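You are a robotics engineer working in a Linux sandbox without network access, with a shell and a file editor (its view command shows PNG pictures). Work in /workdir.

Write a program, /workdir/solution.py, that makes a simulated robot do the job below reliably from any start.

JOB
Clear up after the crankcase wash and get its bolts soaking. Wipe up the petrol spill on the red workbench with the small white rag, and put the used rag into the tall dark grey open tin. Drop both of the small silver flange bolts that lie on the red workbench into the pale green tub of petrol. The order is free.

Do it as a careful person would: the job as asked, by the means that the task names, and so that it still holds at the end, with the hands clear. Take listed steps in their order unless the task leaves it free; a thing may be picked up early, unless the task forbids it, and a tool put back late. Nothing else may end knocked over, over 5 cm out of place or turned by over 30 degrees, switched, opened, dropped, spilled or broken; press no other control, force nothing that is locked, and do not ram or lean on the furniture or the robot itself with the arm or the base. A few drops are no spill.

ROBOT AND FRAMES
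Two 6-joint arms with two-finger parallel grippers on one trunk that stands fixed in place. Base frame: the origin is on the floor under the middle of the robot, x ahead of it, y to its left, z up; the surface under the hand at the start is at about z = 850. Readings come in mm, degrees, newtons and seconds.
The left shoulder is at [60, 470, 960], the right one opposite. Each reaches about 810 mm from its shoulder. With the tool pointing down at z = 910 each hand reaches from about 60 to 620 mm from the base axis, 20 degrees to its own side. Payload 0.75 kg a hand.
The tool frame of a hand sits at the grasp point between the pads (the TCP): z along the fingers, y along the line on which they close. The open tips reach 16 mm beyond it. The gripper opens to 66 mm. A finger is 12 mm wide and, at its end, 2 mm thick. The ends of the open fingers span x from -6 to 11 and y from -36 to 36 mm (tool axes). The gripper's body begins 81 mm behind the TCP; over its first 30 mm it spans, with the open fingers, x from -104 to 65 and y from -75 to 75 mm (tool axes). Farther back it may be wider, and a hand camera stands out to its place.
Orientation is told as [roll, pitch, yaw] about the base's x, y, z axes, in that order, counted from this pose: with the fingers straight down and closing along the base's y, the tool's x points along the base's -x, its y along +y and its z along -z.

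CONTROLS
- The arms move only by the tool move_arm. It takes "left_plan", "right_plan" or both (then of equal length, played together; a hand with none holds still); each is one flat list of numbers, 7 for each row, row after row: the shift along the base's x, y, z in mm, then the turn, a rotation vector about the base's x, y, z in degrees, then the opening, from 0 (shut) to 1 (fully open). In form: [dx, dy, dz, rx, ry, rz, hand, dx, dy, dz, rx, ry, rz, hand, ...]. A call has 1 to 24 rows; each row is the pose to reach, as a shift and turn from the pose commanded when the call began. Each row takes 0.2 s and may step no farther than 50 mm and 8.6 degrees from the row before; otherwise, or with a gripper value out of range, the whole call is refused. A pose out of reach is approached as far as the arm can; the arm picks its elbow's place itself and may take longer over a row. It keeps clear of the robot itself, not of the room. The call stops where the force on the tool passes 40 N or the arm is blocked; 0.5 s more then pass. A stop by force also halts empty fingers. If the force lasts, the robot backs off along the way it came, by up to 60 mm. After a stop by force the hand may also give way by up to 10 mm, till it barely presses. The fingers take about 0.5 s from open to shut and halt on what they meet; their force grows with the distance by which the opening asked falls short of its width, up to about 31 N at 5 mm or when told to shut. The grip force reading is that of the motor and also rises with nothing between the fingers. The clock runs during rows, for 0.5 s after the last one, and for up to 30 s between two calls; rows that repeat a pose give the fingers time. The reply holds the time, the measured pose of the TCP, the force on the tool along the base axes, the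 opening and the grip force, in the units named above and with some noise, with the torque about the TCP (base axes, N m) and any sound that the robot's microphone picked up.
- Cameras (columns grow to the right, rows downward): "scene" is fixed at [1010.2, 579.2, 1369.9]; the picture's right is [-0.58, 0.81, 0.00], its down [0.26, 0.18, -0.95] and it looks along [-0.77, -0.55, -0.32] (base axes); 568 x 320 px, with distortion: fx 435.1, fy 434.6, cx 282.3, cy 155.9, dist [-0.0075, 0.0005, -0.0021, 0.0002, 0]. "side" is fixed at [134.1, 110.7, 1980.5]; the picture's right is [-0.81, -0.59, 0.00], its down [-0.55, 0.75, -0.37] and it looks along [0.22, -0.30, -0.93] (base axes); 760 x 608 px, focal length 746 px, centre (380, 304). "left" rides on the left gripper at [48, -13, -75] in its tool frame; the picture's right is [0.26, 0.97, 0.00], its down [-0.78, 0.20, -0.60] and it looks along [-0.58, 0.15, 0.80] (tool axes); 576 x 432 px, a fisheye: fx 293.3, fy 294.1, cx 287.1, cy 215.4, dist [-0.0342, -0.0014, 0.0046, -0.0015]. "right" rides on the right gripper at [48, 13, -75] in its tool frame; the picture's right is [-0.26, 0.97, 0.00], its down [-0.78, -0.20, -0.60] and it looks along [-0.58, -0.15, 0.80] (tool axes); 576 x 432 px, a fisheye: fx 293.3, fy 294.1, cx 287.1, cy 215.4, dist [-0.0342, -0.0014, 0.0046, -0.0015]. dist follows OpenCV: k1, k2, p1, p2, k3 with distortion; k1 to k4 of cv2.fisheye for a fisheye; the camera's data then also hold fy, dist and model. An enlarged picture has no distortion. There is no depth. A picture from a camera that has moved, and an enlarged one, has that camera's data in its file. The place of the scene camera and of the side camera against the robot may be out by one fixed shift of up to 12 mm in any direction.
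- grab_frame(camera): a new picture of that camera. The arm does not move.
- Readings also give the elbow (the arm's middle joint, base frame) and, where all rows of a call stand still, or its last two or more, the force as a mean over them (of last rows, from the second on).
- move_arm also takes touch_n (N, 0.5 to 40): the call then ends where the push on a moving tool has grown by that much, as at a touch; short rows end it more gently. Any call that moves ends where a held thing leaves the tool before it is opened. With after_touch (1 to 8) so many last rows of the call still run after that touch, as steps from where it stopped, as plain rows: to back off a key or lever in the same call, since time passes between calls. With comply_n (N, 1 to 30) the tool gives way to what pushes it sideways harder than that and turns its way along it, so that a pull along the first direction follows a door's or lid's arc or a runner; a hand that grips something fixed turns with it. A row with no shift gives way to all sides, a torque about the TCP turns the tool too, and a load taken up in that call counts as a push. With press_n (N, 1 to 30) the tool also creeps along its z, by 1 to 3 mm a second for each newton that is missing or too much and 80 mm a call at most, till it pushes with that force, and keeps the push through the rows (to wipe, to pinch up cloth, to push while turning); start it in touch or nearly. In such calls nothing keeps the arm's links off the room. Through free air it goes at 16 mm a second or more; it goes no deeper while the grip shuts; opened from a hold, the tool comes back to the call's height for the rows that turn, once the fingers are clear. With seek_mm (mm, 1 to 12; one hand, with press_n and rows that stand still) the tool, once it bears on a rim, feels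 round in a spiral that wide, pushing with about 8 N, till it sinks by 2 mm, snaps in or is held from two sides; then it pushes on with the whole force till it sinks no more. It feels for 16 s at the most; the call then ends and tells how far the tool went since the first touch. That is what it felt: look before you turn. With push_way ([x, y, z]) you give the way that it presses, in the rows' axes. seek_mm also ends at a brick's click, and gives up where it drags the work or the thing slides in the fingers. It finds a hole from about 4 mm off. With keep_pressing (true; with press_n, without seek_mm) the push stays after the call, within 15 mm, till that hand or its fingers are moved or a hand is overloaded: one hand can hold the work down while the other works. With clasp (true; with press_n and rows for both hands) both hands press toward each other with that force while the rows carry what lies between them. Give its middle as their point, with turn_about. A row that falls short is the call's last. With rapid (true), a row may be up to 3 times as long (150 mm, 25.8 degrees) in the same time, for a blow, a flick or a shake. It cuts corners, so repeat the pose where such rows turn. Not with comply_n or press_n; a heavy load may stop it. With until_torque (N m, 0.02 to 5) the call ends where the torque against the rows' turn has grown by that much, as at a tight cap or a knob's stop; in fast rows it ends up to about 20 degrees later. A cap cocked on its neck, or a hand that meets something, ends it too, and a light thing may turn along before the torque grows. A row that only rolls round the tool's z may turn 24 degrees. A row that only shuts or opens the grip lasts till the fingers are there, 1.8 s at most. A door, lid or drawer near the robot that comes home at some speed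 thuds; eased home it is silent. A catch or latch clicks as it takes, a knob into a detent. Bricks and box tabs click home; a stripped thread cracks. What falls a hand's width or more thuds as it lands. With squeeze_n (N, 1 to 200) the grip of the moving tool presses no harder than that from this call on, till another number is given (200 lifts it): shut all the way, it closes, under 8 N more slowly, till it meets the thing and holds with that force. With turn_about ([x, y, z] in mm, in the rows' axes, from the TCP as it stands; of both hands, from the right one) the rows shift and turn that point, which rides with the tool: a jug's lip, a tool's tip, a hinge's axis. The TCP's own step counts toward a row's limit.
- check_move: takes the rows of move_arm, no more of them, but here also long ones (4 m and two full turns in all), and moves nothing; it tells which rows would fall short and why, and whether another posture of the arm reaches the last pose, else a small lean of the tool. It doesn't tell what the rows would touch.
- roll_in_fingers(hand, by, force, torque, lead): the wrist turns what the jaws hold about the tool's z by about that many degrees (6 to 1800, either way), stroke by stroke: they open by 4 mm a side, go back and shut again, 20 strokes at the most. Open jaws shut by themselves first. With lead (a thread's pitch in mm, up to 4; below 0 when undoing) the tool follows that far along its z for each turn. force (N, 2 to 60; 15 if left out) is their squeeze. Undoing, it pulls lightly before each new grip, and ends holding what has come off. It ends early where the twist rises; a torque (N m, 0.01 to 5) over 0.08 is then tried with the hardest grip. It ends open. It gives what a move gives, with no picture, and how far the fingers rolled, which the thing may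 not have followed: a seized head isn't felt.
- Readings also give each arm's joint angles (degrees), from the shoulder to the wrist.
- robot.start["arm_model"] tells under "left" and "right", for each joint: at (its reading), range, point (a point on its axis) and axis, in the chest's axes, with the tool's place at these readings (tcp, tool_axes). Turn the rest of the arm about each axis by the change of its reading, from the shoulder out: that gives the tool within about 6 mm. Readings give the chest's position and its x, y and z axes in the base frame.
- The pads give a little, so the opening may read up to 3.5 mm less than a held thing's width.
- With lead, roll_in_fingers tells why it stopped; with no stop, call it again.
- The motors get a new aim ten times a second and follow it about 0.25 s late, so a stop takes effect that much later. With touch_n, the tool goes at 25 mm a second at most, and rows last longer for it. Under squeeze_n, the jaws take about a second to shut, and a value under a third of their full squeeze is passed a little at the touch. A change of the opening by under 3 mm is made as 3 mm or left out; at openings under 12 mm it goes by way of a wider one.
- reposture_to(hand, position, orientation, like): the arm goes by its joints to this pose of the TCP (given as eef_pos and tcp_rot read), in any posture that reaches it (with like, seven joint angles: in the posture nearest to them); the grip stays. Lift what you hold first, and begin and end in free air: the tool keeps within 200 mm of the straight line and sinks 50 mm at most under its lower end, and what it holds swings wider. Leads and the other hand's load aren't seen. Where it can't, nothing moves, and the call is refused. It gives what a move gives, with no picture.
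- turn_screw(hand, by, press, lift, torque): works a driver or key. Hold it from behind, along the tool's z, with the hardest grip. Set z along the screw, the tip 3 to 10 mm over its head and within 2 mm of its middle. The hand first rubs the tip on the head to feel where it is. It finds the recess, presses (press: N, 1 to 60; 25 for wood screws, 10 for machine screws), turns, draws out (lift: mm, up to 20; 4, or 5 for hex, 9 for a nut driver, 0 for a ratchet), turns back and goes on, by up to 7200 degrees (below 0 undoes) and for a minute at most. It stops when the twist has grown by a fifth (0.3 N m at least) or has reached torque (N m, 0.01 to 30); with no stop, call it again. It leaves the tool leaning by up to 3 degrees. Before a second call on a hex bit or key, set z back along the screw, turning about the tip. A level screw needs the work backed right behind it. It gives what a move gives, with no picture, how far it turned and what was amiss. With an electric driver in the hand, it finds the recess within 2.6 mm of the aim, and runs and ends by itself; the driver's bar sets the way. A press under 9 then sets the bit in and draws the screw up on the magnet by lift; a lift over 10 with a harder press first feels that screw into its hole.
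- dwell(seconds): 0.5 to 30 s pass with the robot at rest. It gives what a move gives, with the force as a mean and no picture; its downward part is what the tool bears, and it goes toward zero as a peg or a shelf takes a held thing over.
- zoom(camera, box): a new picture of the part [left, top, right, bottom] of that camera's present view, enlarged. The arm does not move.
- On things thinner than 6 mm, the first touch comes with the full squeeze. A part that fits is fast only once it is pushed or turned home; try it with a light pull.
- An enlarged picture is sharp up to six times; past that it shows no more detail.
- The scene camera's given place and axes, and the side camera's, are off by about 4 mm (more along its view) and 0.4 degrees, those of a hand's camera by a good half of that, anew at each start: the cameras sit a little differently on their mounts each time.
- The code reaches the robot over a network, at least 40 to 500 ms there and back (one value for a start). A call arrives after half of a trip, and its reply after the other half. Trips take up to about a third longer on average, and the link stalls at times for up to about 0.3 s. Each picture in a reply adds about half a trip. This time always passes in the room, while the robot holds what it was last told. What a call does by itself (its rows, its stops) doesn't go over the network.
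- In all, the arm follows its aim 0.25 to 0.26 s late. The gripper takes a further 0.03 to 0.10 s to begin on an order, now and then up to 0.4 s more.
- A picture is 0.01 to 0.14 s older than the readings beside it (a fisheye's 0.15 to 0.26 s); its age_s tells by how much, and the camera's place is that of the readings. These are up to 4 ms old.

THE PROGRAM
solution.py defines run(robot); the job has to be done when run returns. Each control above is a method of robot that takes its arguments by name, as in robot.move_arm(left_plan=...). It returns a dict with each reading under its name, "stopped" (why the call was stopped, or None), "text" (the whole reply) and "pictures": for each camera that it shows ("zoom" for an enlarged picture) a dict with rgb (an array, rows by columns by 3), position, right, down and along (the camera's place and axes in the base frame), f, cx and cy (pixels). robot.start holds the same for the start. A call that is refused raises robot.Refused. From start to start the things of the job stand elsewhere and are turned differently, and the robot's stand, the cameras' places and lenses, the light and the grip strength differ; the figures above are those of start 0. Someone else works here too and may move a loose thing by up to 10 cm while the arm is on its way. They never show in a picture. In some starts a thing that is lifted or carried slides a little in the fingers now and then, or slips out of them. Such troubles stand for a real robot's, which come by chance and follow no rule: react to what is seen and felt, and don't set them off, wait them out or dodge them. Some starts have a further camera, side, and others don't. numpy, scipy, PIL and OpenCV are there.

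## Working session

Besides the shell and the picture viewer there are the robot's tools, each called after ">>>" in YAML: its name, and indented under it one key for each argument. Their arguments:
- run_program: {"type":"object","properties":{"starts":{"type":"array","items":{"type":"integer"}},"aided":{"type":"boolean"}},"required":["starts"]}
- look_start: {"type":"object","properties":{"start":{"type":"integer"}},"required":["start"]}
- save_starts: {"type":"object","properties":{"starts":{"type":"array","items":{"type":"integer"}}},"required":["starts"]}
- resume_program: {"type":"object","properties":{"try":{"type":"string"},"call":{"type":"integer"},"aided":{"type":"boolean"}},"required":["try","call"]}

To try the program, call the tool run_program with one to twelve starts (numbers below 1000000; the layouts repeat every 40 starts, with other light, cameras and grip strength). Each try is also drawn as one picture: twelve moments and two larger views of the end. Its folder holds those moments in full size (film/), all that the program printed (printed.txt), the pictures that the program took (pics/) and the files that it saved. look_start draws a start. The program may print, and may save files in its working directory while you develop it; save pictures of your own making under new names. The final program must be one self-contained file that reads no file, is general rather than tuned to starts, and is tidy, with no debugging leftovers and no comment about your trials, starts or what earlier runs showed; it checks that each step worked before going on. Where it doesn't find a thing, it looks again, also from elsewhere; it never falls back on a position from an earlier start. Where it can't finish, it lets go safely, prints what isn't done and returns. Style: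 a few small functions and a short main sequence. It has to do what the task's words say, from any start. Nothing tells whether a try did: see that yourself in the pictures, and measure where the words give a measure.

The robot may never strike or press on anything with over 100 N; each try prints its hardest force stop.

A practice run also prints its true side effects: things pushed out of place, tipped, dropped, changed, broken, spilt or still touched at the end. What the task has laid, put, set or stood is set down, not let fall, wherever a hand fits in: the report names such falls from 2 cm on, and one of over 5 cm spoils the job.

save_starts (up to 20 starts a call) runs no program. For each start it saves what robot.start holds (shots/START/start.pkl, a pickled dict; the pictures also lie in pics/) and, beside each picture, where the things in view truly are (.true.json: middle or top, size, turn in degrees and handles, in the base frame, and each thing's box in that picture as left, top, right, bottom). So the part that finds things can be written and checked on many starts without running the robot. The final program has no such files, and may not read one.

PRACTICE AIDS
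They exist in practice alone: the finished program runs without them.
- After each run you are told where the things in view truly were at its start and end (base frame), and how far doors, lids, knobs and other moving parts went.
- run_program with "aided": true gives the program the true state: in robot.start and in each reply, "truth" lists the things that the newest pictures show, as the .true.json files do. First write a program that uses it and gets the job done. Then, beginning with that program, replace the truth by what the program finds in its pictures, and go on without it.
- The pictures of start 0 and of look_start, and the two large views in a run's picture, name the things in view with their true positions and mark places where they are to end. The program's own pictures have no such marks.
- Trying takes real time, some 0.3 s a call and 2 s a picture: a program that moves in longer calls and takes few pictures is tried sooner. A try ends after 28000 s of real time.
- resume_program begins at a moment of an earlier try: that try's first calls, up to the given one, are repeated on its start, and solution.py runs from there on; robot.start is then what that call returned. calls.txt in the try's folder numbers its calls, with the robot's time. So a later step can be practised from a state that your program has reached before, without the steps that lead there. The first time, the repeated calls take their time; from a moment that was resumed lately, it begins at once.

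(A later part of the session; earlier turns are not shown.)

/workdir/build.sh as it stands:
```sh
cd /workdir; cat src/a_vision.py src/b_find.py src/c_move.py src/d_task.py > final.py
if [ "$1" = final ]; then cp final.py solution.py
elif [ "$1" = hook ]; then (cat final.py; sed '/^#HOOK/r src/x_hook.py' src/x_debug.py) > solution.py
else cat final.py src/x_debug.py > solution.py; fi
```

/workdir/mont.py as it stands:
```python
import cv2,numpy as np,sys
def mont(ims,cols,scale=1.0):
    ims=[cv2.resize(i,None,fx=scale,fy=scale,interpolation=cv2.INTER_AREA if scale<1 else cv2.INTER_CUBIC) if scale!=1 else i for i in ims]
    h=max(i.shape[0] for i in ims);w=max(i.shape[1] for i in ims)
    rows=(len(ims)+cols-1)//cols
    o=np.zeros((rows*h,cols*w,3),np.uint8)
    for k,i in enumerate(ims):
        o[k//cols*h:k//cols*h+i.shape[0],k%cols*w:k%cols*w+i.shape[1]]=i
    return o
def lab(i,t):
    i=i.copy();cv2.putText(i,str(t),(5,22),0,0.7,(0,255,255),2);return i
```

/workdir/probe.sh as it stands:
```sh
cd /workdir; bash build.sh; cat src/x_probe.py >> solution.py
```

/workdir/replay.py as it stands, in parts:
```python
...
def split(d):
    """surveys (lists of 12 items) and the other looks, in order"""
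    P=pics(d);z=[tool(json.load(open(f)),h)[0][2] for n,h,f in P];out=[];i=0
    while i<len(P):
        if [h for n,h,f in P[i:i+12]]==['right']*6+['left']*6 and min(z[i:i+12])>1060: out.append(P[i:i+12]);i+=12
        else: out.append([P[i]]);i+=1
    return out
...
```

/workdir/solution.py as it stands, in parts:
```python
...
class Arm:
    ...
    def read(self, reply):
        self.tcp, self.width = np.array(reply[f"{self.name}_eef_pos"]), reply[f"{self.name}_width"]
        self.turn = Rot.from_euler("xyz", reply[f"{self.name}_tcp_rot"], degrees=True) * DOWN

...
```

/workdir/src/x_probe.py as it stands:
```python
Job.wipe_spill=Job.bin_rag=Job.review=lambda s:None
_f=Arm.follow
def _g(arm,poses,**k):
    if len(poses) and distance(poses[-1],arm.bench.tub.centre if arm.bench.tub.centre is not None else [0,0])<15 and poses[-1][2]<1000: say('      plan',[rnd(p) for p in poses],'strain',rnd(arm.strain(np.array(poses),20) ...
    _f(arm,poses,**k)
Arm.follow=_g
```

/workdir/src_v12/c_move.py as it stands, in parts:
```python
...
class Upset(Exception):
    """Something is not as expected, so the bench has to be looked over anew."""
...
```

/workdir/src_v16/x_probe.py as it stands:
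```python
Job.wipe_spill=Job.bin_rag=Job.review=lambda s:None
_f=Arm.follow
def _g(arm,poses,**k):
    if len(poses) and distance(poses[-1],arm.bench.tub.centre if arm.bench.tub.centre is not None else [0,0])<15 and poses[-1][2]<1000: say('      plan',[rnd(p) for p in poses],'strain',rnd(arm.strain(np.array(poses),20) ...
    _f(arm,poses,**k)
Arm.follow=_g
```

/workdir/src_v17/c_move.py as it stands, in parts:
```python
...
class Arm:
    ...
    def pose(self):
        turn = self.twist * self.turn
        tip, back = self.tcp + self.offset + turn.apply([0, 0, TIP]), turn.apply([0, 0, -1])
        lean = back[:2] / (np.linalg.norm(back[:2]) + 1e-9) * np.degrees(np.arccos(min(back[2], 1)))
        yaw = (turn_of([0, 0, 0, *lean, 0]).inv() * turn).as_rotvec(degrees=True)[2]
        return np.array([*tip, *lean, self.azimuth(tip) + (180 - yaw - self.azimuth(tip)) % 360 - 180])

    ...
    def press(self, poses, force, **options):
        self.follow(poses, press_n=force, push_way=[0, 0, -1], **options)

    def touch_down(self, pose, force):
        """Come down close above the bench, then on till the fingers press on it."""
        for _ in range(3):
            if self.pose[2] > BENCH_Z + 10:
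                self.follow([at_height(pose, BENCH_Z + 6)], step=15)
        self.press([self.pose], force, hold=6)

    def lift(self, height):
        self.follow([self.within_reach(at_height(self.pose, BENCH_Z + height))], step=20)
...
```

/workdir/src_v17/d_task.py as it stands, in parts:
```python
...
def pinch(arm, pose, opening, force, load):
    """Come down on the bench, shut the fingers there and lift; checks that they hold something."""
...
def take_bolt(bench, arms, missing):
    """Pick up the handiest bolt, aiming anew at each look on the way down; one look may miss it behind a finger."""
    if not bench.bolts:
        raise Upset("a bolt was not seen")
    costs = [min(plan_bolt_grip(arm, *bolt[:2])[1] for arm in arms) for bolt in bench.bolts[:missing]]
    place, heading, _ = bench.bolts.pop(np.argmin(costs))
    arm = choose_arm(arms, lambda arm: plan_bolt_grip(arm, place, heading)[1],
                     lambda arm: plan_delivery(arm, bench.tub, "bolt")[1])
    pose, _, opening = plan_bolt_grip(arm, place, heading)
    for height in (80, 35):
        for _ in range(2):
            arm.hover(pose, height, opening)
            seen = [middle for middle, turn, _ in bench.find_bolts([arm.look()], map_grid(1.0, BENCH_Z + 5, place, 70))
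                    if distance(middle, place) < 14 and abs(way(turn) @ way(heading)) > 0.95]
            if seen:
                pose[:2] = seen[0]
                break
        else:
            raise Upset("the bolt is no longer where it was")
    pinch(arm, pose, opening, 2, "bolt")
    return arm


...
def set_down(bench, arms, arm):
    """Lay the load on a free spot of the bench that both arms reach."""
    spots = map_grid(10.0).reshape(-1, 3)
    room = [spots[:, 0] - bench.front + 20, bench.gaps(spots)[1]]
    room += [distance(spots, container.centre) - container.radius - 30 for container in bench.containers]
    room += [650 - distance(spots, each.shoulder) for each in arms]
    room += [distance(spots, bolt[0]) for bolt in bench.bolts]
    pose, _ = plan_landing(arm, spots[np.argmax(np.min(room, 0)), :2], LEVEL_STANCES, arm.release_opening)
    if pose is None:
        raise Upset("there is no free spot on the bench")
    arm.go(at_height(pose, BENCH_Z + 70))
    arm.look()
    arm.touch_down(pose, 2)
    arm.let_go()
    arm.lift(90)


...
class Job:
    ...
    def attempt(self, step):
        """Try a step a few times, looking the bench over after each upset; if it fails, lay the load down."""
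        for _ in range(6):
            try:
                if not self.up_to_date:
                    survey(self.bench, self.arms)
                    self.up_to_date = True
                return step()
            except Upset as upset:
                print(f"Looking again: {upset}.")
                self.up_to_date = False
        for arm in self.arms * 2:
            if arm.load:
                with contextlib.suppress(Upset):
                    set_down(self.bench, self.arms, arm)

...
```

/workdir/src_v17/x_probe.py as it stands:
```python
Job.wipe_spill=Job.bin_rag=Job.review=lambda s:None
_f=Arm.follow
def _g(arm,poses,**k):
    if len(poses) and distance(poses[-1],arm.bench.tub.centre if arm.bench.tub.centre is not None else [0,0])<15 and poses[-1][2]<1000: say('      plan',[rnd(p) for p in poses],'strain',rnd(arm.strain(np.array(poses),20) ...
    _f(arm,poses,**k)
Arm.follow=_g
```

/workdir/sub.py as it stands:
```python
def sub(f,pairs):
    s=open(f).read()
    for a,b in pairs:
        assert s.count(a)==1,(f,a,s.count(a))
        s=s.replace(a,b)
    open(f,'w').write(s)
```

```bash
cd /workdir; for s in 976022 22; do echo "## $s"; sed -n '62,120p' runs/032_start$s/log.txt | cut -c1-130 | grep -v "^\[" ; done; grep -m2 force runs/032_start22/log.txt
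```

```text
## 976022
   look 13 True [0.8, -3.3, -5.0, -2.1, 1.1, 2.0] true [335.4, -182.1, 887.2, -0.3, -0.3, 41.9]
   bolts [([333.3, -185.5], -139, 0.54)]
55 t103/133 r 1 at [334, -186, 858, 0, 0, 41] err [0, 0, 2, 0, 0, 0] F [2, 4, 6] w 28.1 0.0  
56 t105/135 r 1 at [333, -186, 853, 0, 0, 41] err [0, -1, -5, 0, 0, 0] F [2, 2, 7] w 28.1 0.1 P 
57 t107/137 r 1 at [334, -186, 846, 0, 0, 41] err [0, 0, -6, 0, 0, 0] F [2, 3, 7] w 28.1 0.2 P 
   force 2 [333.7, -185.8, 846.5, -0.4, 0.1, 41.5] t: 107.4 | left_eef_pos: [296.9, 470.5, 1156.8] | left_tcp_rot: [-0.2, -0.5, 0.
58 t110/139 r 1 at [334, -186, 843, 0, 0, 41] err [0, 0, -3, 0, 0, 0] F [1, 2, 10] w 27.9 0.0 P 
   force 2 [333.6, -185.6, 843.5, -0.5, 0.1, 41.5] t: 109.6 | left_eef_pos: [296.8, 470.5, 1156.9] | left_tcp_rot: [-0.2, -0.5, 0.
59 t112/141 r 1 at [334, -186, 843, 0, 0, 41] err [0, 0, 0, 0, 0, 0] F [2, 1, 9] w 27.9 0.0 P 
   force 4 [333.6, -185.7, 843.5, -0.4, -0.0, 41.5] t: 111.7 | left_eef_pos: [296.8, 470.5, 1156.9] | left_tcp_rot: [-0.2, -0.5, 0
60 t114/143 r 1 at [334, -186, 843, 0, 0, 41] err [0, 0, 0, 0, 0, 0] F [1, 2, 9] w 28.1 0.1 P 
   force 4 [333.6, -185.7, 843.5, -0.4, -0.0, 41.5] t: 113.7 | left_eef_pos: [296.6, 470.3, 1157.2] | left_tcp_rot: [-0.2, -0.6, 0
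61 t116/145 r 1 at [334, -186, 843, 0, 0, 41] err [0, 0, 0, 0, 0, 0] F [1, 1, 12] w 27.9 0.0 P 
   force 6 [333.7, -185.7, 843.5, -0.4, -0.0, 41.5] t: 115.8 | left_eef_pos: [296.6, 470.3, 1157.2] | left_tcp_rot: [-0.2, -0.6, 0
62 t118/147 r 1 at [334, -186, 843, 0, 0, 41] err [0, 0, 0, 0, 0, 0] F [1, 1, 10] w 28.1 0.0 P 
   force 6 [333.7, -185.7, 843.5, -0.4, -0.0, 41.5] t: 117.9 | left_eef_pos: [296.5, 470.3, 1157.3] | left_tcp_rot: [-0.2, -0.6, 0
63 t120/149 r 1 at [334, -186, 843, 0, 0, 42] err [0, 0, 0, 0, 0, 0] F [0, 0, 13] w 27.9 0.1 P 
   force 10 [333.7, -185.6, 843.5, -0.5, -0.1, 41.6] t: 120.0 | left_eef_pos: [296.5, 470.3, 1157.3] | left_tcp_rot: [-0.2, -0.6, 
64 t121/150 r 1 at [329, -191, 868, 2, 2, 41] err [-5, -5, -22, 2, 2, 0] F [-2, 0, -10] w 28.1 0.1  
65 t122/151 r 1 at [337, -181, 865, -1, -1, 42] err [3, 4, 9, -1, -1, 0] F [9, 9, 2] w 28.1 0.1  
66 t124/152 r 1 at [334, -184, 861, -1, -1, 42] err [0, 2, 5, -1, -1, 0] F [5, 6, 4] w 28.1 0.0  
67 t125/153 r 1 at [333, -185, 860, 0, -1, 42] err [0, 1, 4, 0, -1, 0] F [1, 0, 6] w 28.1 0.1  
68 t127/155 r 1 at [334, -185, 850, 0, 0, 42] err [0, -1, -10, 0, 0, 0] F [2, 3, 7] w 28.1 0.0 P 
   touch 3 [333.6, -185.5, 850.2, -0.3, -0.5, 41.7]
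69 t129/157 r 1 at [334, -185, 844, 0, -1, 42] err [1, 1, -7, 0, 0, 0] F [5, 5, 16] w 28.1 0.1 P 
   again 3 [334.4, -185.0, 843.6, -0.3, -0.5, 41.7]
70 t130/158 r 1 at [329, -190, 869, 1, 1, 42] err [-6, -5, -21, 2, 2, 0] F [-2, -1, -10] w 28.1 0.1  
71 t131/159 r 1 at [338, -182, 867, -1, -1, 42] err [4, 3, 11, -1, -1, 0] F [8, 9, 2] w 28.1 0.1  
72 t132/160 r 1 at [335, -184, 862, -1, -1, 42] err [2, 1, 6, -1, -1, 0] F [-1, -2, 4] w 28.1 0.1  
73 t133/161 r 1 at [333, -186, 856, 0, 0, 42] err [0, 0, 0, 0, 0, 0] F [-1, -2, 4] w 28.1 0.1  
74 t136/163 r 1 at [333, -185, 844, 0, 0, 42] err [0, 1, -13, 0, 0, 0] F [3, 2, 11] w 28.1 0.6 P 
   touch 4 [333.3, -185.0, 843.6, -0.0, -0.1, 41.7]
75 t138/165 r 1 at [333, -185, 844, 0, 0, 42] err [0, 0, 0, 0, 0, 0] F [-2, -3, 9] w 28.1 0.4 P 
   again 4 [333.3, -185.1, 843.6, -0.0, -0.1, 41.7]
76 t139/166 r 1 at [328, -191, 870, 2, 2, 42] err [-6, -6, -20, 2, 2, 0] F [-1, 0, -11] w 28.1 0.0  
77 t140/167 r 1 at [337, -181, 867, -1, -1, 42] err [4, 5, 11, -1, -1, 0] F [10, 9, 2] w 28.1 0.0  
78 t141/168 r 1 at [334, -185, 862, -1, -1, 42] err [0, 0, 6, -1, -1, 0] F [5, 4, 6] w 28.1 0.0  
79 t143/169 r 1 at [333, -185, 858, 0, 0, 42] err [0, 0, 2, 0, 0, 0] F [-4, -3, 4] w 28.1 0.0  
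80 t145/171 r 1 at [334, -185, 843, 0, 0, 42] err [1, 1, -14, 0, 0, 0] F [3, 4, 17] w 28.1 0.6 P 
   touch 5 [334.2, -184.8, 843.5, -0.2, -0.2, 42.0]
81 t147/173 r 1 at [334, -185, 843, 0, 0, 42] err [0, 0, 0, 0, 0, 0] F [2, 2, 16] w 28.1 0.1 P 
   again 5 [334.2, -184.8, 843.5, -0.2, -0.2, 42.0]
82 t148/175 r 1 at [329, -189, 867, 2, 2, 42] err [-5, -4, -23, 2, 2, 0] F [0, -2, -10] w 28.1 0.0  
83 t149/176 r 1 at [336, -181, 864, -1, -1, 42] err [3, 4, 8, -1, -1, 0] F [11, 12, -1] w 28.1 0.1  
84 t150/177 r 1 at [333, -185, 859, 0, 0, 42] err [0, 1, 3, 0, 0, 0] F [8, 10, 2] w 28.1 0.1  
85 t152/178 r 1 at [334, -183, 847, -1, -1, 42] err [2, 1, -12, -1, -1, 0] F [2, 3, 7] w 28.1 0.0 P 
   touch 6 [334.5, -183.4, 846.8, -1.2, -1.4, 41.8]
86 t154/180 r 1 at [334, -184, 844, -1, -1, 42] err [0, 0, -3, 0, 0, 0] F [0, 1, 5] w 27.9 0.1 P 
   again 6 [334.4, -183.6, 844.1, -1.2, -1.5, 41.8]
87 t157/183 r 1 at [336, -185, 844, -1, -1, 42] err [1, -1, 0, 0, 0, 0] F [0, -2, 10] w 4.0 33.1 P 
88 t159/186 r 1 at [332, -187, 909, 1, 1, 42] err [-3, -2, -21, 2, 2, 0] F [-2, 0, -10] w 4.0 33.4  
   look 14 True [0.9, -3.9, -5.3, -1.7, 1.3, 2.0] true [331.9, -187.1, 909.0, 0.9, 0.2, 42.3]
real 188 cpu 41
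## 22
54 t117/140 r 1 at [336, -183, 887, 0, 0, 42] err [-1, 1, 2, 0, 0, 0] F [2, 3, 7] w 65.9 0.1  
   look 13 True [-2.2, -2.8, -2.0, -2.0, 1.2, 2.6] true [335.6, -182.5, 886.7, -0.1, 0.1, 41.9]
   bolts [([336.7, -183.6], -138, 0.55)]
56 t120/144 r 1 at [339, -184, 855, 0, 0, 41] err [2, 0, -1, 0, 0, 0] F [2, 3, 7] w 28.1 0.1  
57 t122/146 r 1 at [339, -184, 849, 0, 0, 41] err [0, -1, -5, 0, 0, 0] F [0, 2, 7] w 28.1 0.1 P 
58 t124/148 r 1 at [339, -184, 846, 0, 0, 41] err [1, 0, -3, 0, 0, 0] F [0, 1, 9] w 28.1 0.0 P 
   force 2 [339.2, -183.9, 846.4, -0.2, 0.0, 41.4] t: 124.5 | left_eef_pos: [296.9, 470.6, 1156.2] | left_tcp_rot: [0.0, -0.4, 0.5
59 t127/150 r 1 at [339, -184, 846, 0, 0, 41] err [0, 0, 0, 0, 0, 0] F [-1, 0, 9] w 28.1 0.2 P 
   force 2 [339.3, -184.0, 846.4, -0.2, 0.0, 41.4] t: 126.8 | left_eef_pos: [296.9, 470.6, 1156.2] | left_tcp_rot: [0.0, -0.4, 0.5
60 t129/152 r 1 at [339, -184, 846, 0, 0, 41] err [0, 0, 0, 0, 0, 0] F [-1, 0, 10] w 28.1 0.1 P 
   force 4 [339.3, -184.0, 846.3, -0.2, 0.0, 41.4] t: 129.1 | left_eef_pos: [296.8, 470.6, 1156.3] | left_tcp_rot: [0.0, -0.4, 0.5
61 t131/154 r 1 at [339, -184, 846, 0, 0, 41] err [0, 0, 0, 0, 0, 0] F [0, 0, 9] w 28.1 0.4 P 
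   force 4 [339.3, -184.0, 846.3, -0.2, 0.0, 41.4] t: 131.4 | left_eef_pos: [296.8, 470.6, 1156.4] | left_tcp_rot: [0.0, -0.4, 0.5
62 t134/157 r 1 at [339, -184, 846, 0, 0, 41] err [0, 0, 0, 0, 0, 0] F [-1, 0, 12] w 28.1 0.1 P 
   force 6 [339.2, -184.0, 846.3, -0.1, -0.0, 41.4] t: 133.8 | left_eef_pos: [296.7, 470.6, 1156.4] | left_tcp_rot: [0.0, -0.5, 0.
63 t136/159 r 1 at [339, -184, 846, 0, 0, 41] err [0, 0, 0, 0, 0, 0] F [-1, 0, 11] w 28.1 0.2 P 
   force 6 [339.2, -184.0, 846.3, -0.1, -0.0, 41.4] t: 136.1 | left_eef_pos: [296.7, 470.6, 1156.5] | left_tcp_rot: [0.0, -0.5, 0.
64 t138/161 r 1 at [339, -184, 846, 0, 0, 41] err [0, 0, 0, 0, 0, 0] F [-2, 0, 14] w 28.1 0.0 P 
   force 10 [339.3, -184.0, 846.3, -0.1, -0.0, 41.4] t: 138.4 | left_eef_pos: [296.6, 470.6, 1156.5] | left_tcp_rot: [0.0, -0.5, 0
65 t140/163 r 1 at [333, -191, 867, 2, 2, 41] err [-7, -7, -23, 2, 2, 0] F [-2, -1, -11] w 28.1 0.0  
66 t142/164 r 1 at [342, -182, 863, -1, -1, 41] err [5, 2, 7, -1, -1, 0] F [11, 11, 0] w 28.1 0.0  
67 t143/165 r 1 at [338, -183, 861, 0, -1, 42] err [1, 1, 5, 0, -1, 0] F [8, 7, 1] w 28.1 0.0  
68 t144/166 r 1 at [337, -183, 861, 0, -1, 42] err [0, 1, 5, 0, -1, 0] F [-1, 0, 1] w 28.1 0.1  
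69 t146/168 r 1 at [338, -182, 854, -1, -1, 42] err [1, 1, -6, 0, 0, 0] F [4, 2, 7] w 28.1 0.1 P 
   touch 3 [337.7, -181.8, 854.3, -0.5, -0.9, 41.9]
70 t149/170 r 1 at [338, -182, 847, -1, -1, 42] err [0, 0, -7, 0, 0, 0] F [4, 4, 19] w 28.1 0.4 P 
   again 3 [337.5, -181.6, 846.8, -0.7, -0.9, 41.9]
71 t150/171 r 1 at [332, -187, 867, 1, 1, 42] err [-6, -5, -23, 2, 2, 0] F [0, -2, -10] w 28.1 0.0  
72 t152/173 r 1 at [339, -180, 865, -1, -1, 42] err [3, 3, 9, -1, -1, 0] F [9, 10, 1] w 28.1 0.0  
73 t153/174 r 1 at [338, -182, 863, -1, -1, 42] err [1, 2, 7, -1, -1, 0] F [6, 7, 4] w 28.1 0.0  
74 t154/175 r 1 at [337, -183, 860, 0, -1, 42] err [0, 1, 4, 0, -1, 0] F [1, 2, 7] w 28.1 0.0  
75 t157/177 r 1 at [337, -183, 847, -1, -1, 42] err [0, 0, -13, 0, 0, 0] F [2, 2, 12] w 28.1 0.5 P 
   touch 4 [337.1, -182.9, 846.8, -0.5, -0.6, 41.7]
76 t159/179 r 1 at [337, -183, 847, -1, -1, 42] err [0, 0, 0, 0, 0, 0] F [2, 3, 12] w 28.1 0.3 P 
   again 4 [337.1, -182.9, 846.7, -0.5, -0.6, 41.7]
77 t161/181 r 1 at [332, -188, 872, 1, 1, 42] err [-5, -5, -18, 2, 2, 0] F [-2, -1, -10] w 28.1 0.1  
78 t162/182 r 1 at [342, -179, 870, -1, -1, 42] err [5, 5, 14, -1, -1, 0] F [3, 5, 4] w 28.1 0.2  
79 t164/183 r 1 at [337, -184, 859, 0, -1, 42] err [0, 0, 3, 0, -1, 0] F [-2, -2, 4] w 28.1 0.0  
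80 t166/186 r 1 at [337, -184, 847, 0, -1, 42] err [0, -1, -12, 0, 0, 0] F [4, 4, 20] w 28.1 0.0 P 
   touch 5 [336.8, -184.4, 846.7, -0.5, -0.5, 41.6]
81 t169/188 r 1 at [337, -184, 847, 0, -1, 42] err [0, 0, 0, 0, 0, 0] F [3, 2, 19] w 28.1 0.0 P 
   again 5 [336.8, -184.4, 846.7, -0.5, -0.5, 41.6]
82 t170/189 r 1 at [332, -189, 865, 1, 2, 42] err [-5, -5, -25, 2, 2, 0] F [-1, -1, -10] w 28.1 0.1  
83 t172/191 r 1 at [340, -180, 866, -1, -1, 42] err [3, 3, 10, -1, -1, 0] F [9, 9, 2] w 28.1 0.1  
84 t173/192 r 1 at [337, -184, 860, 0, -1, 41] err [0, 0, 4, 0, -1, 0] F [7, 6, 2] w 28.1 0.0  
85 t174/193 r 1 at [337, -184, 860, -1, -1, 42] err [1, 0, 4, -1, -1, 0] F [1, 0, 3] w 28.1 0.0  
86 t177/195 r 1 at [339, -183, 847, -1, -1, 42] err [2, 1, -13, 0, 0, 0] F [4, 4, 21] w 28.1 0.5 P 
   touch 6 [338.8, -182.6, 846.6, -0.6, -0.6, 41.9]
87 t179/197 r 1 at [339, -183, 847, -1, -1, 42] err [0, 0, 0, 0, 0, 0] F [3, 2, 19] w 28.1 0.7 P 
   again 6 [338.7, -182.6, 846.6, -0.6, -0.6, 41.9]
88 t181/200 r 1 at [339, -183, 847, -1, -1, 42] err [1, 0, 0, 0, 0, 0] F [0, 0, 13] w 4.7 22.5 P 
89 t183/202 r 1 at [335, -186, 906, 1, 2, 42] err [-4, -4, -24, 2, 2, 0] F [0, -1, -10] w 4.3 21.9  
   look 14 True [-2.9, -4.0, -1.3, -1.5, 1.2, 2.8] true [334.2, -186.8, 906.6, 1.2, 1.0, 42.2]
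real 204 cpu 42
   force 2 [339.2, -183.9, 846.4, -0.2, 0.0, 41.4] t: 124.5 | left_eef_pos: [296.9, 470.6, 1156.2] | left_tcp_rot: [0.0, -0.4, 0.5] | left_force: [2.0, 0.3, 0.8] | left_mean force: [2.88, 0.09, 0.96] | left_torque: [0.02, 0.03, -0.01] | left_width: 65.9 | left_finger_force: 0.0 | left_joint angles: [-0.1, -20.5, 0.0, 92.2, 0.0, 108.0, 0.3] | left_elbow: [11.0, 470.0,
   force 2 [339.3, -184.0, 846.4, -0.2, 0.0, 41.4] t: 126.8 | left_eef_pos: [296.9, 470.6, 1156.2] | left_tcp_rot: [0.0, -0.4, 0.5] | left_force: [2.7, -0.4, 0.4] | left_mean force: [2.7, -0.06, 0.96] | left_torque: [0.06, 0.06, 0.0] | left_width: 65.9 | left_finger_force: 0.1 | left_joint angles: [-0.1, -20.5, 0.0, 92.2, 0.0, 108.0, 0.3] | left_elbow: [11.0, 470.0, 
```

```bash
cd /workdir; cat > e.py <<'E'
from sub import sub
sub('src/c_move.py',[('''        """Come down close above the bench, then on till the fingers press on it."""
''','''        """Come down close above the bench, then press on till the fingers sink no more."""
'''),('''        self.press([self.pose], force, hold=6)

    def lift''','''        for _ in range(6):
            height = self.pose[2]
            self.press([self.pose], force, hold=6)
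            if self.pose[2] > height - 1:
                return
        raise Upset("the fingers did not meet the bench")

    def lift''')])
sub('src/d_task.py',[('pinch(arm, pose, opening, 2, "bolt")','pinch(arm, pose, opening, 4, "bolt")'),('arm.touch_down(pose, 2)','arm.touch_down(pose, 3)')])
E
python3 e.py
python3 - <<'E'
import sys;sys.argv=['x']
from replay import *
d='runs/030_start976022'
calls=[l.split() for l in open(d+'/calls.txt') if l[0].isdigit()]
G=split(d)
print([(g[0][0],len(g),g[0][1][0]) for g in G])
E
```

```text
[(6, 12, 'r'), (62, 1, 'r'), (66, 1, 'r'), (80, 12, 'r'), (131, 1, 'r'), (134, 1, 'r'), (147, 12, 'r'), (198, 1, 'r'), (201, 1, 'r'), (213, 12, 'r'), (262, 1, 'r'), (265, 1, 'r'), (277, 12, 'r'), (324, 1, 'r'), (327, 1, 'r'), (338, 12, 'r'), (386, 1, 'r'), (389, 1, 'r'), (401, 12, 'r'), (451, 1, 'r'), (454, 1, 'r'), (463, 1, 'r'), (473, 1, 'r'), (485, 1, 'r'), (488, 1, 'r'), (499, 1, 'r'), (503, 1, 'r'), (516, 12, 'r'), (564, 1, 'r'), (567, 1, 'r'), (579, 12, 'r'), (625, 1, 'r'), (628, 1, 'r'), (639, 12, 'r'), (685, 1, 'r'), (688, 1, 'r'), (698, 12, 'r'), (743, 1, 'r'), (746, 1, 'r'), (758, 12, 'r'), (804, 1, 'r'), (807, 1, 'r'), (818, 12, 'r'), (866, 1, 'r'), (869, 1, 'r'), (881, 12, 'r'), (926, 12, 'r')]
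```

```bash
cd /workdir; python3 - <<'E'
calls=[l.split() for l in open('runs/030_start976022/calls.txt') if l[0].isdigit()]
g=[i for i,c in enumerate(calls) if c[3]=='grab_frame']
from replay import *
G=split('runs/030_start976022');k=0
for j,grp in enumerate(G):
    k+=len(grp)
    if len(grp)==1 and j+1<len(G) and len(G[j+1])>1:
        a,b=g[k-1],g[k]
        print(grp[0][0],calls[a][0],[round(float(calls[i+1][1])-float(calls[i][1]),1) for i in range(a,b)])
E
head -3 runs/030_start976022/calls.txt; ls runs/030_start976022/film
```

```text
66 54 [2.2, 2.0, 2.1, 1.9, 1.8, 2.3, 2.9, 1.1, 1.6, 1.3, 0.2]
134 112 [2.0, 2.1, 2.0, 1.7, 1.9, 2.3, 2.8, 1.1, 1.7, 1.3, 0.2]
201 172 [2.0, 2.1, 2.1, 1.6, 1.9, 2.3, 2.9, 1.0, 1.7, 1.3, 0.2]
265 231 [2.1, 2.1, 2.0, 1.7, 1.9, 2.3, 2.8, 1.1, 1.7, 1.3, 0.1]
327 289 [2.0, 2.1, 2.0, 1.9, 1.9, 2.3, 2.9, 1.0, 1.7, 1.3, 0.2]
389 348 [2.0, 2.1, 2.0, 1.7, 1.9, 2.3, 2.8, 1.1, 1.7, 1.3, 0.2]
503 456 [1.9, 1.3, 1.1, 1.8, 2.5, 1.9, 3.2, 1.5, 2.5, 1.0, 1.7, 1.3, 0.2]
567 518 [2.1, 2.1, 2.1, 1.6, 2.1, 2.3, 2.9, 1.0, 1.7, 1.3, 0.2]
628 577 [2.0, 2.1, 2.0, 1.7, 1.9, 2.3, 2.8, 1.1, 1.7, 1.3, 0.1]
688 635 [2.0, 2.0, 0.9, 1.9, 2.7, 2.8, 1.1, 1.7, 1.3, 0.1]
746 692 [2.0, 2.1, 2.0, 1.9, 1.9, 2.3, 2.9, 1.1, 1.7, 1.3, 0.1]
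807 751 [1.9, 2.0, 2.1, 1.7, 1.8, 2.3, 2.9, 1.1, 1.7, 1.2, 0.2]
869 812 [1.9, 2.1, 2.1, 1.6, 1.9, 2.3, 2.9, 1.0, 1.7, 1.3, 0.2]
1 2.4 s move_arm
2 3.7 s move_arm
3 5.0 s move_arm
00_0s.png
01_37s.png
02_113s.png
03_162s.png
04_241s.png
05_339s.png
06_534s.png
07_736s.png
08_908s.png
09_1062s.png
10_1307s.png
11_1513s.png
```

```bash
cd /workdir; bash probe.sh; python3 -c "import ast;ast.parse(open('solution.py').read())"
```

```text
(no output)
```

>>> run_program:
  starts: [976022,777006,71649,69,82,161,411030,491615,440030,39]
  aided: true

```text
start 976022: the program ran to its end; ended at 169 s after 93 calls; force stops 0; side effects: none; picture: runs/033_start976022/film.png
truly, at the start (base frame, mm): white rag middle [690.0, -169.0, 850.0], its own corners [[751.0, -213.0, 851.0], [727.0, -132.0, 850.0], [648.0, -135.0, 850.0], [629.0, -191.0, 850.0]], 100% lying open; waste petrol tin middle [535.0, -341.0, 925.0], turned -83.0 degrees; short flange bolt middle [339.0, -186.0, 857.0], turned -137.0 degrees; pale green tub middle [391.0, 33.0, 893.0], turned -54.0 degrees; medium flange bolt middle [438.0, -113.0, 856.0], turned -163.0 degrees; lid middle [620.0, 420.0, 1065.0], turned 90.0 degrees; motor oil bottle middle [620.0, 420.0, 961.0], turned 90.0 degrees
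truly, at the end (base frame, mm): white rag middle [690.0, -169.0, 850.0], its own corners [[751.0, -213.0, 851.0], [727.0, -132.0, 850.0], [648.0, -135.0, 850.0], [629.0, -191.0, 850.0]], 100% lying open; waste petrol tin middle [535.0, -341.0, 925.0], turned -83.0 degrees; short flange bolt middle [402.0, 15.0, 858.0], turned 125.0 degrees; pale green tub middle [391.0, 33.0, 893.0], turned -54.0 degrees; medium flange bolt middle [387.0, 46.0, 857.0], turned -83.0 degrees; air valve middle [562.0, -551.0, 976.0], turned to 0.0 degrees (shut 0.0, open 90.0); lid middle [620.0, 420.0, 1065.0], turned 90.0 degrees; motor oil bottle middle [620.0, 420.0, 961.0], turned 90.0 degrees
truly, parts that move: air valve turns from 0 (shut) to 90 (open) degrees: 0 at the start, 0 to 0 on the way, 0 at the end; degreaser spray trigger turns from 0 (shut) to 20 (open) degrees: -0 at the start, -0 to -0 on the way, -0 at the end
Not done: the spill is not wiped up; the rag is not in the tin.

start 777006: the program ran to its end; ended at 155 s after 94 calls; force stops 0; side effects: none; picture: runs/033_start777006/film.png
truly, at the start (base frame, mm): white rag middle [640.0, 181.0, 850.0], its own corners [[701.0, 137.0, 851.0], [677.0, 218.0, 850.0], [598.0, 215.0, 850.0], [579.0, 159.0, 850.0]], 100% lying open; waste petrol tin middle [412.0, -11.0, 925.0], turned 36.0 degrees; short flange bolt middle [257.0, 271.0, 857.0], turned 20.0 degrees; pale green tub middle [400.0, 390.0, 893.0], turned -105.0 degrees; medium flange bolt middle [305.0, 117.0, 856.0], turned -90.0 degrees; degreaser spray trigger middle [570.0, 423.0, 1075.0], turned to -0.0 degrees (shut 0.0, open 20.0); air valve middle [512.0, -201.0, 976.0], turned to 0.0 degrees (shut 0.0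, open 90.0); degreaser spray middle [570.0, 460.0, 985.0], turned 90.0 degrees; chrome collar middle [560.0, 320.0, 860.0], turned 90.0 degrees
truly, at the end (base frame, mm): white rag middle [640.0, 181.0, 850.0], its own corners [[701.0, 137.0, 851.0], [677.0, 218.0, 850.0], [598.0, 215.0, 850.0], [579.0, 159.0, 850.0]], 100% lying open; waste petrol tin middle [412.0, -11.0, 925.0], turned 36.0 degrees; short flange bolt middle [416.0, 405.0, 858.0], turned -11.0 degrees; pale green tub middle [400.0, 390.0, 893.0], turned -105.0 degrees; medium flange bolt middle [412.0, 393.0, 858.0], turned 14.0 degrees; degreaser spray trigger middle [570.0, 423.0, 1075.0], turned to -0.0 degrees (shut 0.0, open 20.0); degreaser spray middle [570.0, 460.0, 985.0], turned 90.0 degrees; air valve middle [512.0, -201.0, 976.0], turned to 0.0 degrees (shut 0.0, open 90.0); measuring jug middle [580.0, 610.0, 922.0], turned -70.0 degrees; lid middle [570.0, 770.0, 1065.0], turned 90.0 degrees; chrome collar middle [560.0, 320.0, 860.0], turned 90.0 degrees
truly, parts that move: degreaser spray trigger turns from 0 (shut) to 20 (open) degrees: -0 at the start, -0 to -0 on the way, -0 at the end; air valve turns from 0 (shut) to 90 (open) degrees: 0 at the start, 0 to 0 on the way, 0 at the end
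Not done: the spill is not wiped up; the rag is not in the tin.

start 71649: the program ran to its end; ended at 177 s after 96 calls; force stops 0; side effects: none; picture: runs/033_start71649/film.png
truly, at the start (base frame, mm): white rag middle [640.0, -119.0, 850.0], its own corners [[701.0, -163.0, 851.0], [677.0, -82.0, 850.0], [598.0, -85.0, 850.0], [579.0, -141.0, 850.0]], 100% lying open; waste petrol tin middle [422.0, -401.0, 925.0], turned 107.0 degrees; short flange bolt middle [354.0, 31.0, 857.0], turned -126.0 degrees; pale green tub middle [396.0, 140.0, 893.0], turned -164.0 degrees; medium flange bolt middle [302.0, -13.0, 856.0], turned -108.0 degrees; lid middle [570.0, 470.0, 1065.0], turned 90.0 degrees; motor oil bottle middle [570.0, 470.0, 961.0], turned 90.0 degrees; measuring jug middle [580.0, 310.0, 922.0], turned -70.0 degrees; air valve middle [512.0, -501.0, 976.0], turned to 0.0 degrees (shut 0.0, open 90.0)
truly, at the end (base frame, mm): white rag middle [640.0, -119.0, 850.0], its own corners [[701.0, -163.0, 851.0], [677.0, -82.0, 850.0], [598.0, -85.0, 850.0], [579.0, -141.0, 850.0]], 100% lying open; waste petrol tin middle [422.0, -401.0, 925.0], turned 107.0 degrees; short flange bolt middle [367.0, 153.0, 872.0], turned 145.0 degrees; pale green tub middle [396.0, 140.0, 893.0], turned -164.0 degrees; medium flange bolt middle [408.0, 133.0, 860.0], turned -28.0 degrees; air valve middle [512.0, -501.0, 976.0], turned to 0.0 degrees (shut 0.0, open 90.0); lid middle [570.0, 470.0, 1065.0], turned 90.0 degrees; motor oil bottle middle [570.0, 470.0, 961.0], turned 90.0 degrees; measuring jug middle [580.0, 310.0, 922.0], turned -70.0 degrees; degreaser spray trigger middle [570.0, 123.0, 1075.0], turned to -0.0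 degrees (shut 0.0, open 20.0)
truly, parts that move: air valve turns from 0 (shut) to 90 (open) degrees: 0 at the start, 0 to 0 on the way, 0 at the end; degreaser spray trigger turns from 0 (shut) to 20 (open) degrees: -0 at the start, -0 to -0 on the way, -0 at the end
Not done: the spill is not wiped up; the rag is not in the tin.

start 69: the program ran to its end; ended at 176 s after 94 calls; force stops 0; side effects: none; picture: runs/033_start69/film.png
truly, at the start (base frame, mm): white rag middle [690.0, -169.0, 850.0], its own corners [[751.0, -213.0, 851.0], [727.0, -132.0, 850.0], [648.0, -135.0, 850.0], [629.0, -191.0, 850.0]], 100% lying open; waste petrol tin middle [473.0, -405.0, 925.0], turned 37.0 degrees; short flange bolt middle [319.0, 17.0, 857.0], turned 7.0 degrees; pale green tub middle [427.0, 99.0, 893.0], turned -55.0 degrees; medium flange bolt middle [376.0, -105.0, 856.0], turned -113.0 degrees; lid middle [620.0, 420.0, 1065.0], turned 90.0 degrees; motor oil bottle middle [620.0, 420.0, 961.0], turned 90.0 degrees
truly, at the end (base frame, mm): white rag middle [690.0, -169.0, 850.0], its own corners [[751.0, -213.0, 851.0], [727.0, -132.0, 850.0], [648.0, -135.0, 850.0], [629.0, -191.0, 850.0]], 100% lying open; waste petrol tin middle [473.0, -405.0, 925.0], turned 37.0 degrees; short flange bolt middle [443.0, 96.0, 860.0], turned -37.0 degrees; pale green tub middle [427.0, 99.0, 893.0], turned -55.0 degrees; medium flange bolt middle [453.0, 106.0, 858.0], turned -75.0 degrees; air valve middle [562.0, -551.0, 976.0], turned to 0.0 degrees (shut 0.0, open 90.0); lid middle [620.0, 420.0, 1065.0], turned 90.0 degrees; motor oil bottle middle [620.0, 420.0, 961.0], turned 90.0 degrees
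truly, parts that move: air valve turns from 0 (shut) to 90 (open) degrees: 0 at the start, 0 to 0 on the way, 0 at the end; degreaser spray trigger turns from 0 (shut) to 20 (open) degrees: -0 at the start, -0 to -0 on the way, -0 at the end
Not done: the spill is not wiped up; the rag is not in the tin.

start 82: the program ran to its end; ended at 172 s after 96 calls; force stops 0; side effects: none; picture: runs/033_start82/film.png
truly, at the start (base frame, mm): white rag middle [640.0, -119.0, 850.0], its own corners [[701.0, -162.0, 851.0], [677.0, -82.0, 850.0], [598.0, -85.0, 850.0], [580.0, -140.0, 850.0]], 100% lying open; waste petrol tin middle [465.0, -339.0, 925.0], turned -97.0 degrees; short flange bolt middle [300.0, -67.0, 857.0], turned 162.0 degrees; pale green tub middle [351.0, 136.0, 893.0], turned 111.0 degrees; medium flange bolt middle [350.0, -121.0, 856.0], turned 79.0 degrees; lid middle [570.0, 470.0, 1065.0], turned 90.0 degrees; motor oil bottle middle [570.0, 470.0, 961.0], turned 90.0 degrees; air valve middle [512.0, -501.0, 976.0], turned to 0.0 degrees (shut 0.0, open 90.0); measuring jug middle [580.0, 310.0, 922.0], turned -70.0 degrees
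truly, at the end (base frame, mm): white rag middle [640.0, -119.0, 850.0], its own corners [[701.0, -162.0, 851.0], [677.0, -82.0, 850.0], [598.0, -85.0, 850.0], [580.0, -140.0, 850.0]], 100% lying open; waste petrol tin middle [465.0, -339.0, 925.0], turned -97.0 degrees; short flange bolt middle [330.0, 132.0, 857.0], turned -107.0 degrees; pale green tub middle [350.0, 136.0, 893.0], turned 111.0 degrees; medium flange bolt middle [358.0, 143.0, 874.0], turned 121.0 degrees; air valve middle [512.0, -501.0, 976.0], turned to 0.0 degrees (shut 0.0, open 90.0); lid middle [570.0, 470.0, 1065.0], turned 90.0 degrees; motor oil bottle middle [570.0, 470.0, 961.0], turned 90.0 degrees; measuring jug middle [580.0, 310.0, 922.0], turned -70.0 degrees
truly, parts that move: air valve turns from 0 (shut) to 90 (open) degrees: 0 at the start, 0 to 0 on the way, 0 at the end; degreaser spray trigger turns from 0 (shut) to 20 (open) degrees: -0 at the start, -0 to -0 on the way, -0 at the end
Not done: the spill is not wiped up; the rag is not in the tin.

start 161: the program ran to its end; ended at 158 s after 94 calls; force stops 0; side effects: none; picture: runs/033_start161/film.png
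truly, at the start (base frame, mm): white rag middle [640.0, -169.0, 850.0], its own corners [[701.0, -212.0, 851.0], [677.0, -132.0, 850.0], [598.0, -135.0, 850.0], [580.0, -190.0, 850.0]], 100% lying open; waste petrol tin middle [418.0, -453.0, 925.0], turned -172.0 degrees; short flange bolt middle [275.0, -12.0, 857.0], turned 127.0 degrees; pale green tub middle [425.0, 51.0, 893.0], turned 155.0 degrees; medium flange bolt middle [267.0, -67.0, 856.0], turned -150.0 degrees; lid middle [570.0, 420.0, 1065.0], turned 90.0 degrees; motor oil bottle middle [570.0, 420.0, 961.0], turned 90.0 degrees; measuring jug middle [580.0, 260.0, 922.0], turned -70.0 degrees; degreaser spray trigger middle [570.0, 74.0, 1075.0], turned to -0.0 degrees (shut 0.0, open 20.0)
truly, at the end (base frame, mm): white rag middle [640.0, -169.0, 850.0], its own corners [[701.0, -212.0, 851.0], [677.0, -132.0, 850.0], [598.0, -135.0, 850.0], [580.0, -190.0, 850.0]], 100% lying open; waste petrol tin middle [418.0, -453.0, 925.0], turned -172.0 degrees; short flange bolt middle [421.0, 55.0, 860.0], turned 106.0 degrees; pale green tub middle [425.0, 51.0, 893.0], turned 155.0 degrees; medium flange bolt middle [405.0, 51.0, 858.0], turned 101.0 degrees; lid middle [570.0, 420.0, 1065.0], turned 90.0 degrees; air valve middle [512.0, -551.0, 976.0], turned to 0.0 degrees (shut 0.0, open 90.0); motor oil bottle middle [570.0, 420.0, 961.0], turned 90.0 degrees; measuring jug middle [580.0, 260.0, 922.0], turned -70.0 degrees
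truly, parts that move: degreaser spray trigger turns from 0 (shut) to 20 (open) degrees: -0 at the start, -0 to -0 on the way, -0 at the end; air valve turns from 0 (shut) to 90 (open) degrees: 0 at the start, 0 to 0 on the way, 0 at the end
Not done: the spill is not wiped up; the rag is not in the tin.

start 411030: the program ran to its end; ended at 180 s after 95 calls; force stops 0; side effects: none; picture: runs/033_start411030/film.png
truly, at the start (base frame, mm): white rag middle [690.0, -169.0, 850.0], its own corners [[751.0, -213.0, 851.0], [727.0, -132.0, 850.0], [648.0, -135.0, 850.0], [629.0, -191.0, 850.0]], 100% lying open; waste petrol tin middle [520.0, -334.0, 925.0], turned 4.0 degrees; short flange bolt middle [382.0, -171.0, 857.0], turned 29.0 degrees; pale green tub middle [499.0, -22.0, 893.0], turned -39.0 degrees; medium flange bolt middle [310.0, -86.0, 856.0], turned -67.0 degrees; lid middle [620.0, 420.0, 1065.0], turned 90.0 degrees; motor oil bottle middle [620.0, 420.0, 961.0], turned 90.0 degrees
truly, at the end (base frame, mm): white rag middle [690.0, -169.0, 850.0], its own corners [[751.0, -213.0, 851.0], [727.0, -132.0, 850.0], [648.0, -135.0, 850.0], [629.0, -191.0, 850.0]], 100% lying open; waste petrol tin middle [520.0, -334.0, 925.0], turned 4.0 degrees; short flange bolt middle [498.0, -19.0, 860.0], turned -147.0 degrees; pale green tub middle [499.0, -22.0, 893.0], turned -40.0 degrees; medium flange bolt middle [486.0, -18.0, 860.0], turned 129.0 degrees; air valve middle [562.0, -551.0, 976.0], turned to 0.0 degrees (shut 0.0, open 90.0); lid middle [620.0, 420.0, 1065.0], turned 90.0 degrees; motor oil bottle middle [620.0, 420.0, 961.0], turned 90.0 degrees
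truly, parts that move: air valve turns from 0 (shut) to 90 (open) degrees: 0 at the start, 0 to 0 on the way, 0 at the end; degreaser spray trigger turns from 0 (shut) to 20 (open) degrees: -0 at the start, -0 to -0 on the way, -0 at the end
Not done: the spill is not wiped up; the rag is not in the tin.

start 491615: the program ran to its end; ended at 162 s after 92 calls; force stops 0; side effects: none; picture: runs/033_start491615/film.png
truly, at the start (base frame, mm): white rag middle [640.0, -119.0, 850.0], its own corners [[701.0, -163.0, 851.0], [677.0, -82.0, 850.0], [598.0, -85.0, 850.0], [579.0, -141.0, 850.0]], 100% lying open; waste petrol tin middle [462.0, -441.0, 925.0], turned -1.0 degrees; short flange bolt middle [283.0, 28.0, 857.0], turned 176.0 degrees; pale green tub middle [398.0, 115.0, 893.0], turned 179.0 degrees; medium flange bolt middle [294.0, -148.0, 856.0], turned 77.0 degrees; lid middle [570.0, 470.0, 1065.0], turned 90.0 degrees; motor oil bottle middle [570.0, 470.0, 961.0], turned 90.0 degrees; air valve middle [512.0, -501.0, 976.0], turned to 0.0 degrees (shut 0.0, open 90.0); measuring jug middle [580.0, 310.0, 922.0], turned -70.0 degrees
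truly, at the end (base frame, mm): white rag middle [640.0, -119.0, 850.0], its own corners [[701.0, -163.0, 851.0], [677.0, -82.0, 850.0], [598.0, -85.0, 850.0], [579.0, -141.0, 850.0]], 100% lying open; waste petrol tin middle [462.0, -441.0, 925.0], turned -1.0 degrees; short flange bolt middle [404.0, 114.0, 858.0], turned -53.0 degrees; pale green tub middle [398.0, 114.0, 893.0], turned 179.0 degrees; medium flange bolt middle [387.0, 130.0, 874.0], turned -79.0 degrees; lid middle [570.0, 470.0, 1065.0], turned 90.0 degrees; air valve middle [512.0, -501.0, 976.0], turned to 0.0 degrees (shut 0.0, open 90.0); measuring jug middle [580.0, 310.0, 922.0], turned -70.0 degrees; degreaser spray trigger middle [570.0, 123.0, 1075.0], turned to -0.0 degrees (shut 0.0, open 20.0)
truly, parts that move: air valve turns from 0 (shut) to 90 (open) degrees: 0 at the start, 0 to 0 on the way, 0 at the end; degreaser spray trigger turns from 0 (shut) to 20 (open) degrees: -0 at the start, -0 to -0 on the way, -0 at the end
Not done: the spill is not wiped up; the rag is not in the tin.

start 440030: the program ran to its end; ended at 188 s after 95 calls; force stops 0; side effects: none; picture: runs/033_start440030/film.png
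truly, at the start (base frame, mm): white rag middle [690.0, -169.0, 850.0], its own corners [[751.0, -213.0, 851.0], [727.0, -132.0, 850.0], [648.0, -135.0, 850.0], [629.0, -191.0, 850.0]], 100% lying open; waste petrol tin middle [520.0, -334.0, 925.0], turned 4.0 degrees; short flange bolt middle [382.0, -171.0, 857.0], turned 29.0 degrees; pale green tub middle [499.0, -22.0, 893.0], turned -39.0 degrees; medium flange bolt middle [310.0, -86.0, 856.0], turned -67.0 degrees; lid middle [620.0, 420.0, 1065.0], turned 90.0 degrees; motor oil bottle middle [620.0, 420.0, 961.0], turned 90.0 degrees
truly, at the end (base frame, mm): white rag middle [690.0, -169.0, 850.0], its own corners [[751.0, -213.0, 851.0], [727.0, -132.0, 850.0], [648.0, -135.0, 850.0], [629.0, -191.0, 850.0]], 100% lying open; waste petrol tin middle [520.0, -334.0, 925.0], turned 4.0 degrees; short flange bolt middle [493.0, -6.0, 858.0], turned -139.0 degrees; pale green tub middle [499.0, -22.0, 893.0], turned -40.0 degrees; medium flange bolt middle [495.0, -5.0, 863.0], turned 135.0 degrees; air valve middle [562.0, -551.0, 976.0], turned to 0.0 degrees (shut 0.0, open 90.0); lid middle [620.0, 420.0, 1065.0], turned 90.0 degrees; motor oil bottle middle [620.0, 420.0, 961.0], turned 90.0 degrees
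truly, parts that move: air valve turns from 0 (shut) to 90 (open) degrees: 0 at the start, 0 to 0 on the way, 0 at the end; degreaser spray trigger turns from 0 (shut) to 20 (open) degrees: -0 at the start, -0 to -0 on the way, -0 at the end
Not done: the spill is not wiped up; the rag is not in the tin.

start 39: the program ran to its end; ended at 165 s after 93 calls; force stops 0; side effects: none; picture: runs/033_start39/film.png
truly, at the start (base frame, mm): white rag middle [640.0, -169.0, 850.0], its own corners [[701.0, -213.0, 851.0], [677.0, -132.0, 850.0], [598.0, -135.0, 850.0], [579.0, -191.0, 850.0]], 100% lying open; waste petrol tin middle [480.0, -395.0, 925.0], turned 1.0 degrees; short flange bolt middle [335.0, -176.0, 857.0], turned 22.0 degrees; pale green tub middle [404.0, 19.0, 893.0], turned 137.0 degrees; medium flange bolt middle [295.0, -98.0, 856.0], turned -60.0 degrees; lid middle [570.0, 420.0, 1065.0], turned 90.0 degrees; motor oil bottle middle [570.0, 420.0, 961.0], turned 90.0 degrees; air valve middle [512.0, -551.0, 976.0], turned to 0.0 degrees (shut 0.0, open 90.0); measuring jug middle [580.0, 260.0, 922.0], turned -70.0 degrees
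truly, at the end (base frame, mm): white rag middle [640.0, -169.0, 850.0], its own corners [[701.0, -213.0, 851.0], [677.0, -132.0, 850.0], [598.0, -135.0, 850.0], [579.0, -191.0, 850.0]], 100% lying open; waste petrol tin middle [480.0, -395.0, 925.0], turned 1.0 degrees; short flange bolt middle [384.0, 13.0, 860.0], turned -122.0 degrees; pale green tub middle [404.0, 19.0, 893.0], turned 137.0 degrees; medium flange bolt middle [418.0, 2.0, 858.0], turned -110.0 degrees; air valve middle [512.0, -551.0, 976.0], turned to 0.0 degrees (shut 0.0, open 90.0); lid middle [570.0, 420.0, 1065.0], turned 90.0 degrees; motor oil bottle middle [570.0, 420.0, 961.0], turned 90.0 degrees; measuring jug middle [580.0, 260.0, 922.0], turned -70.0 degrees
truly, parts that move: air valve turns from 0 (shut) to 90 (open) degrees: 0 at the start, 0 to 0 on the way, 0 at the end; degreaser spray trigger turns from 0 (shut) to 20 (open) degrees: -0 at the start, -0 to -0 on the way, -0 at the end
Not done: the spill is not wiped up; the rag is not in the tin.
```

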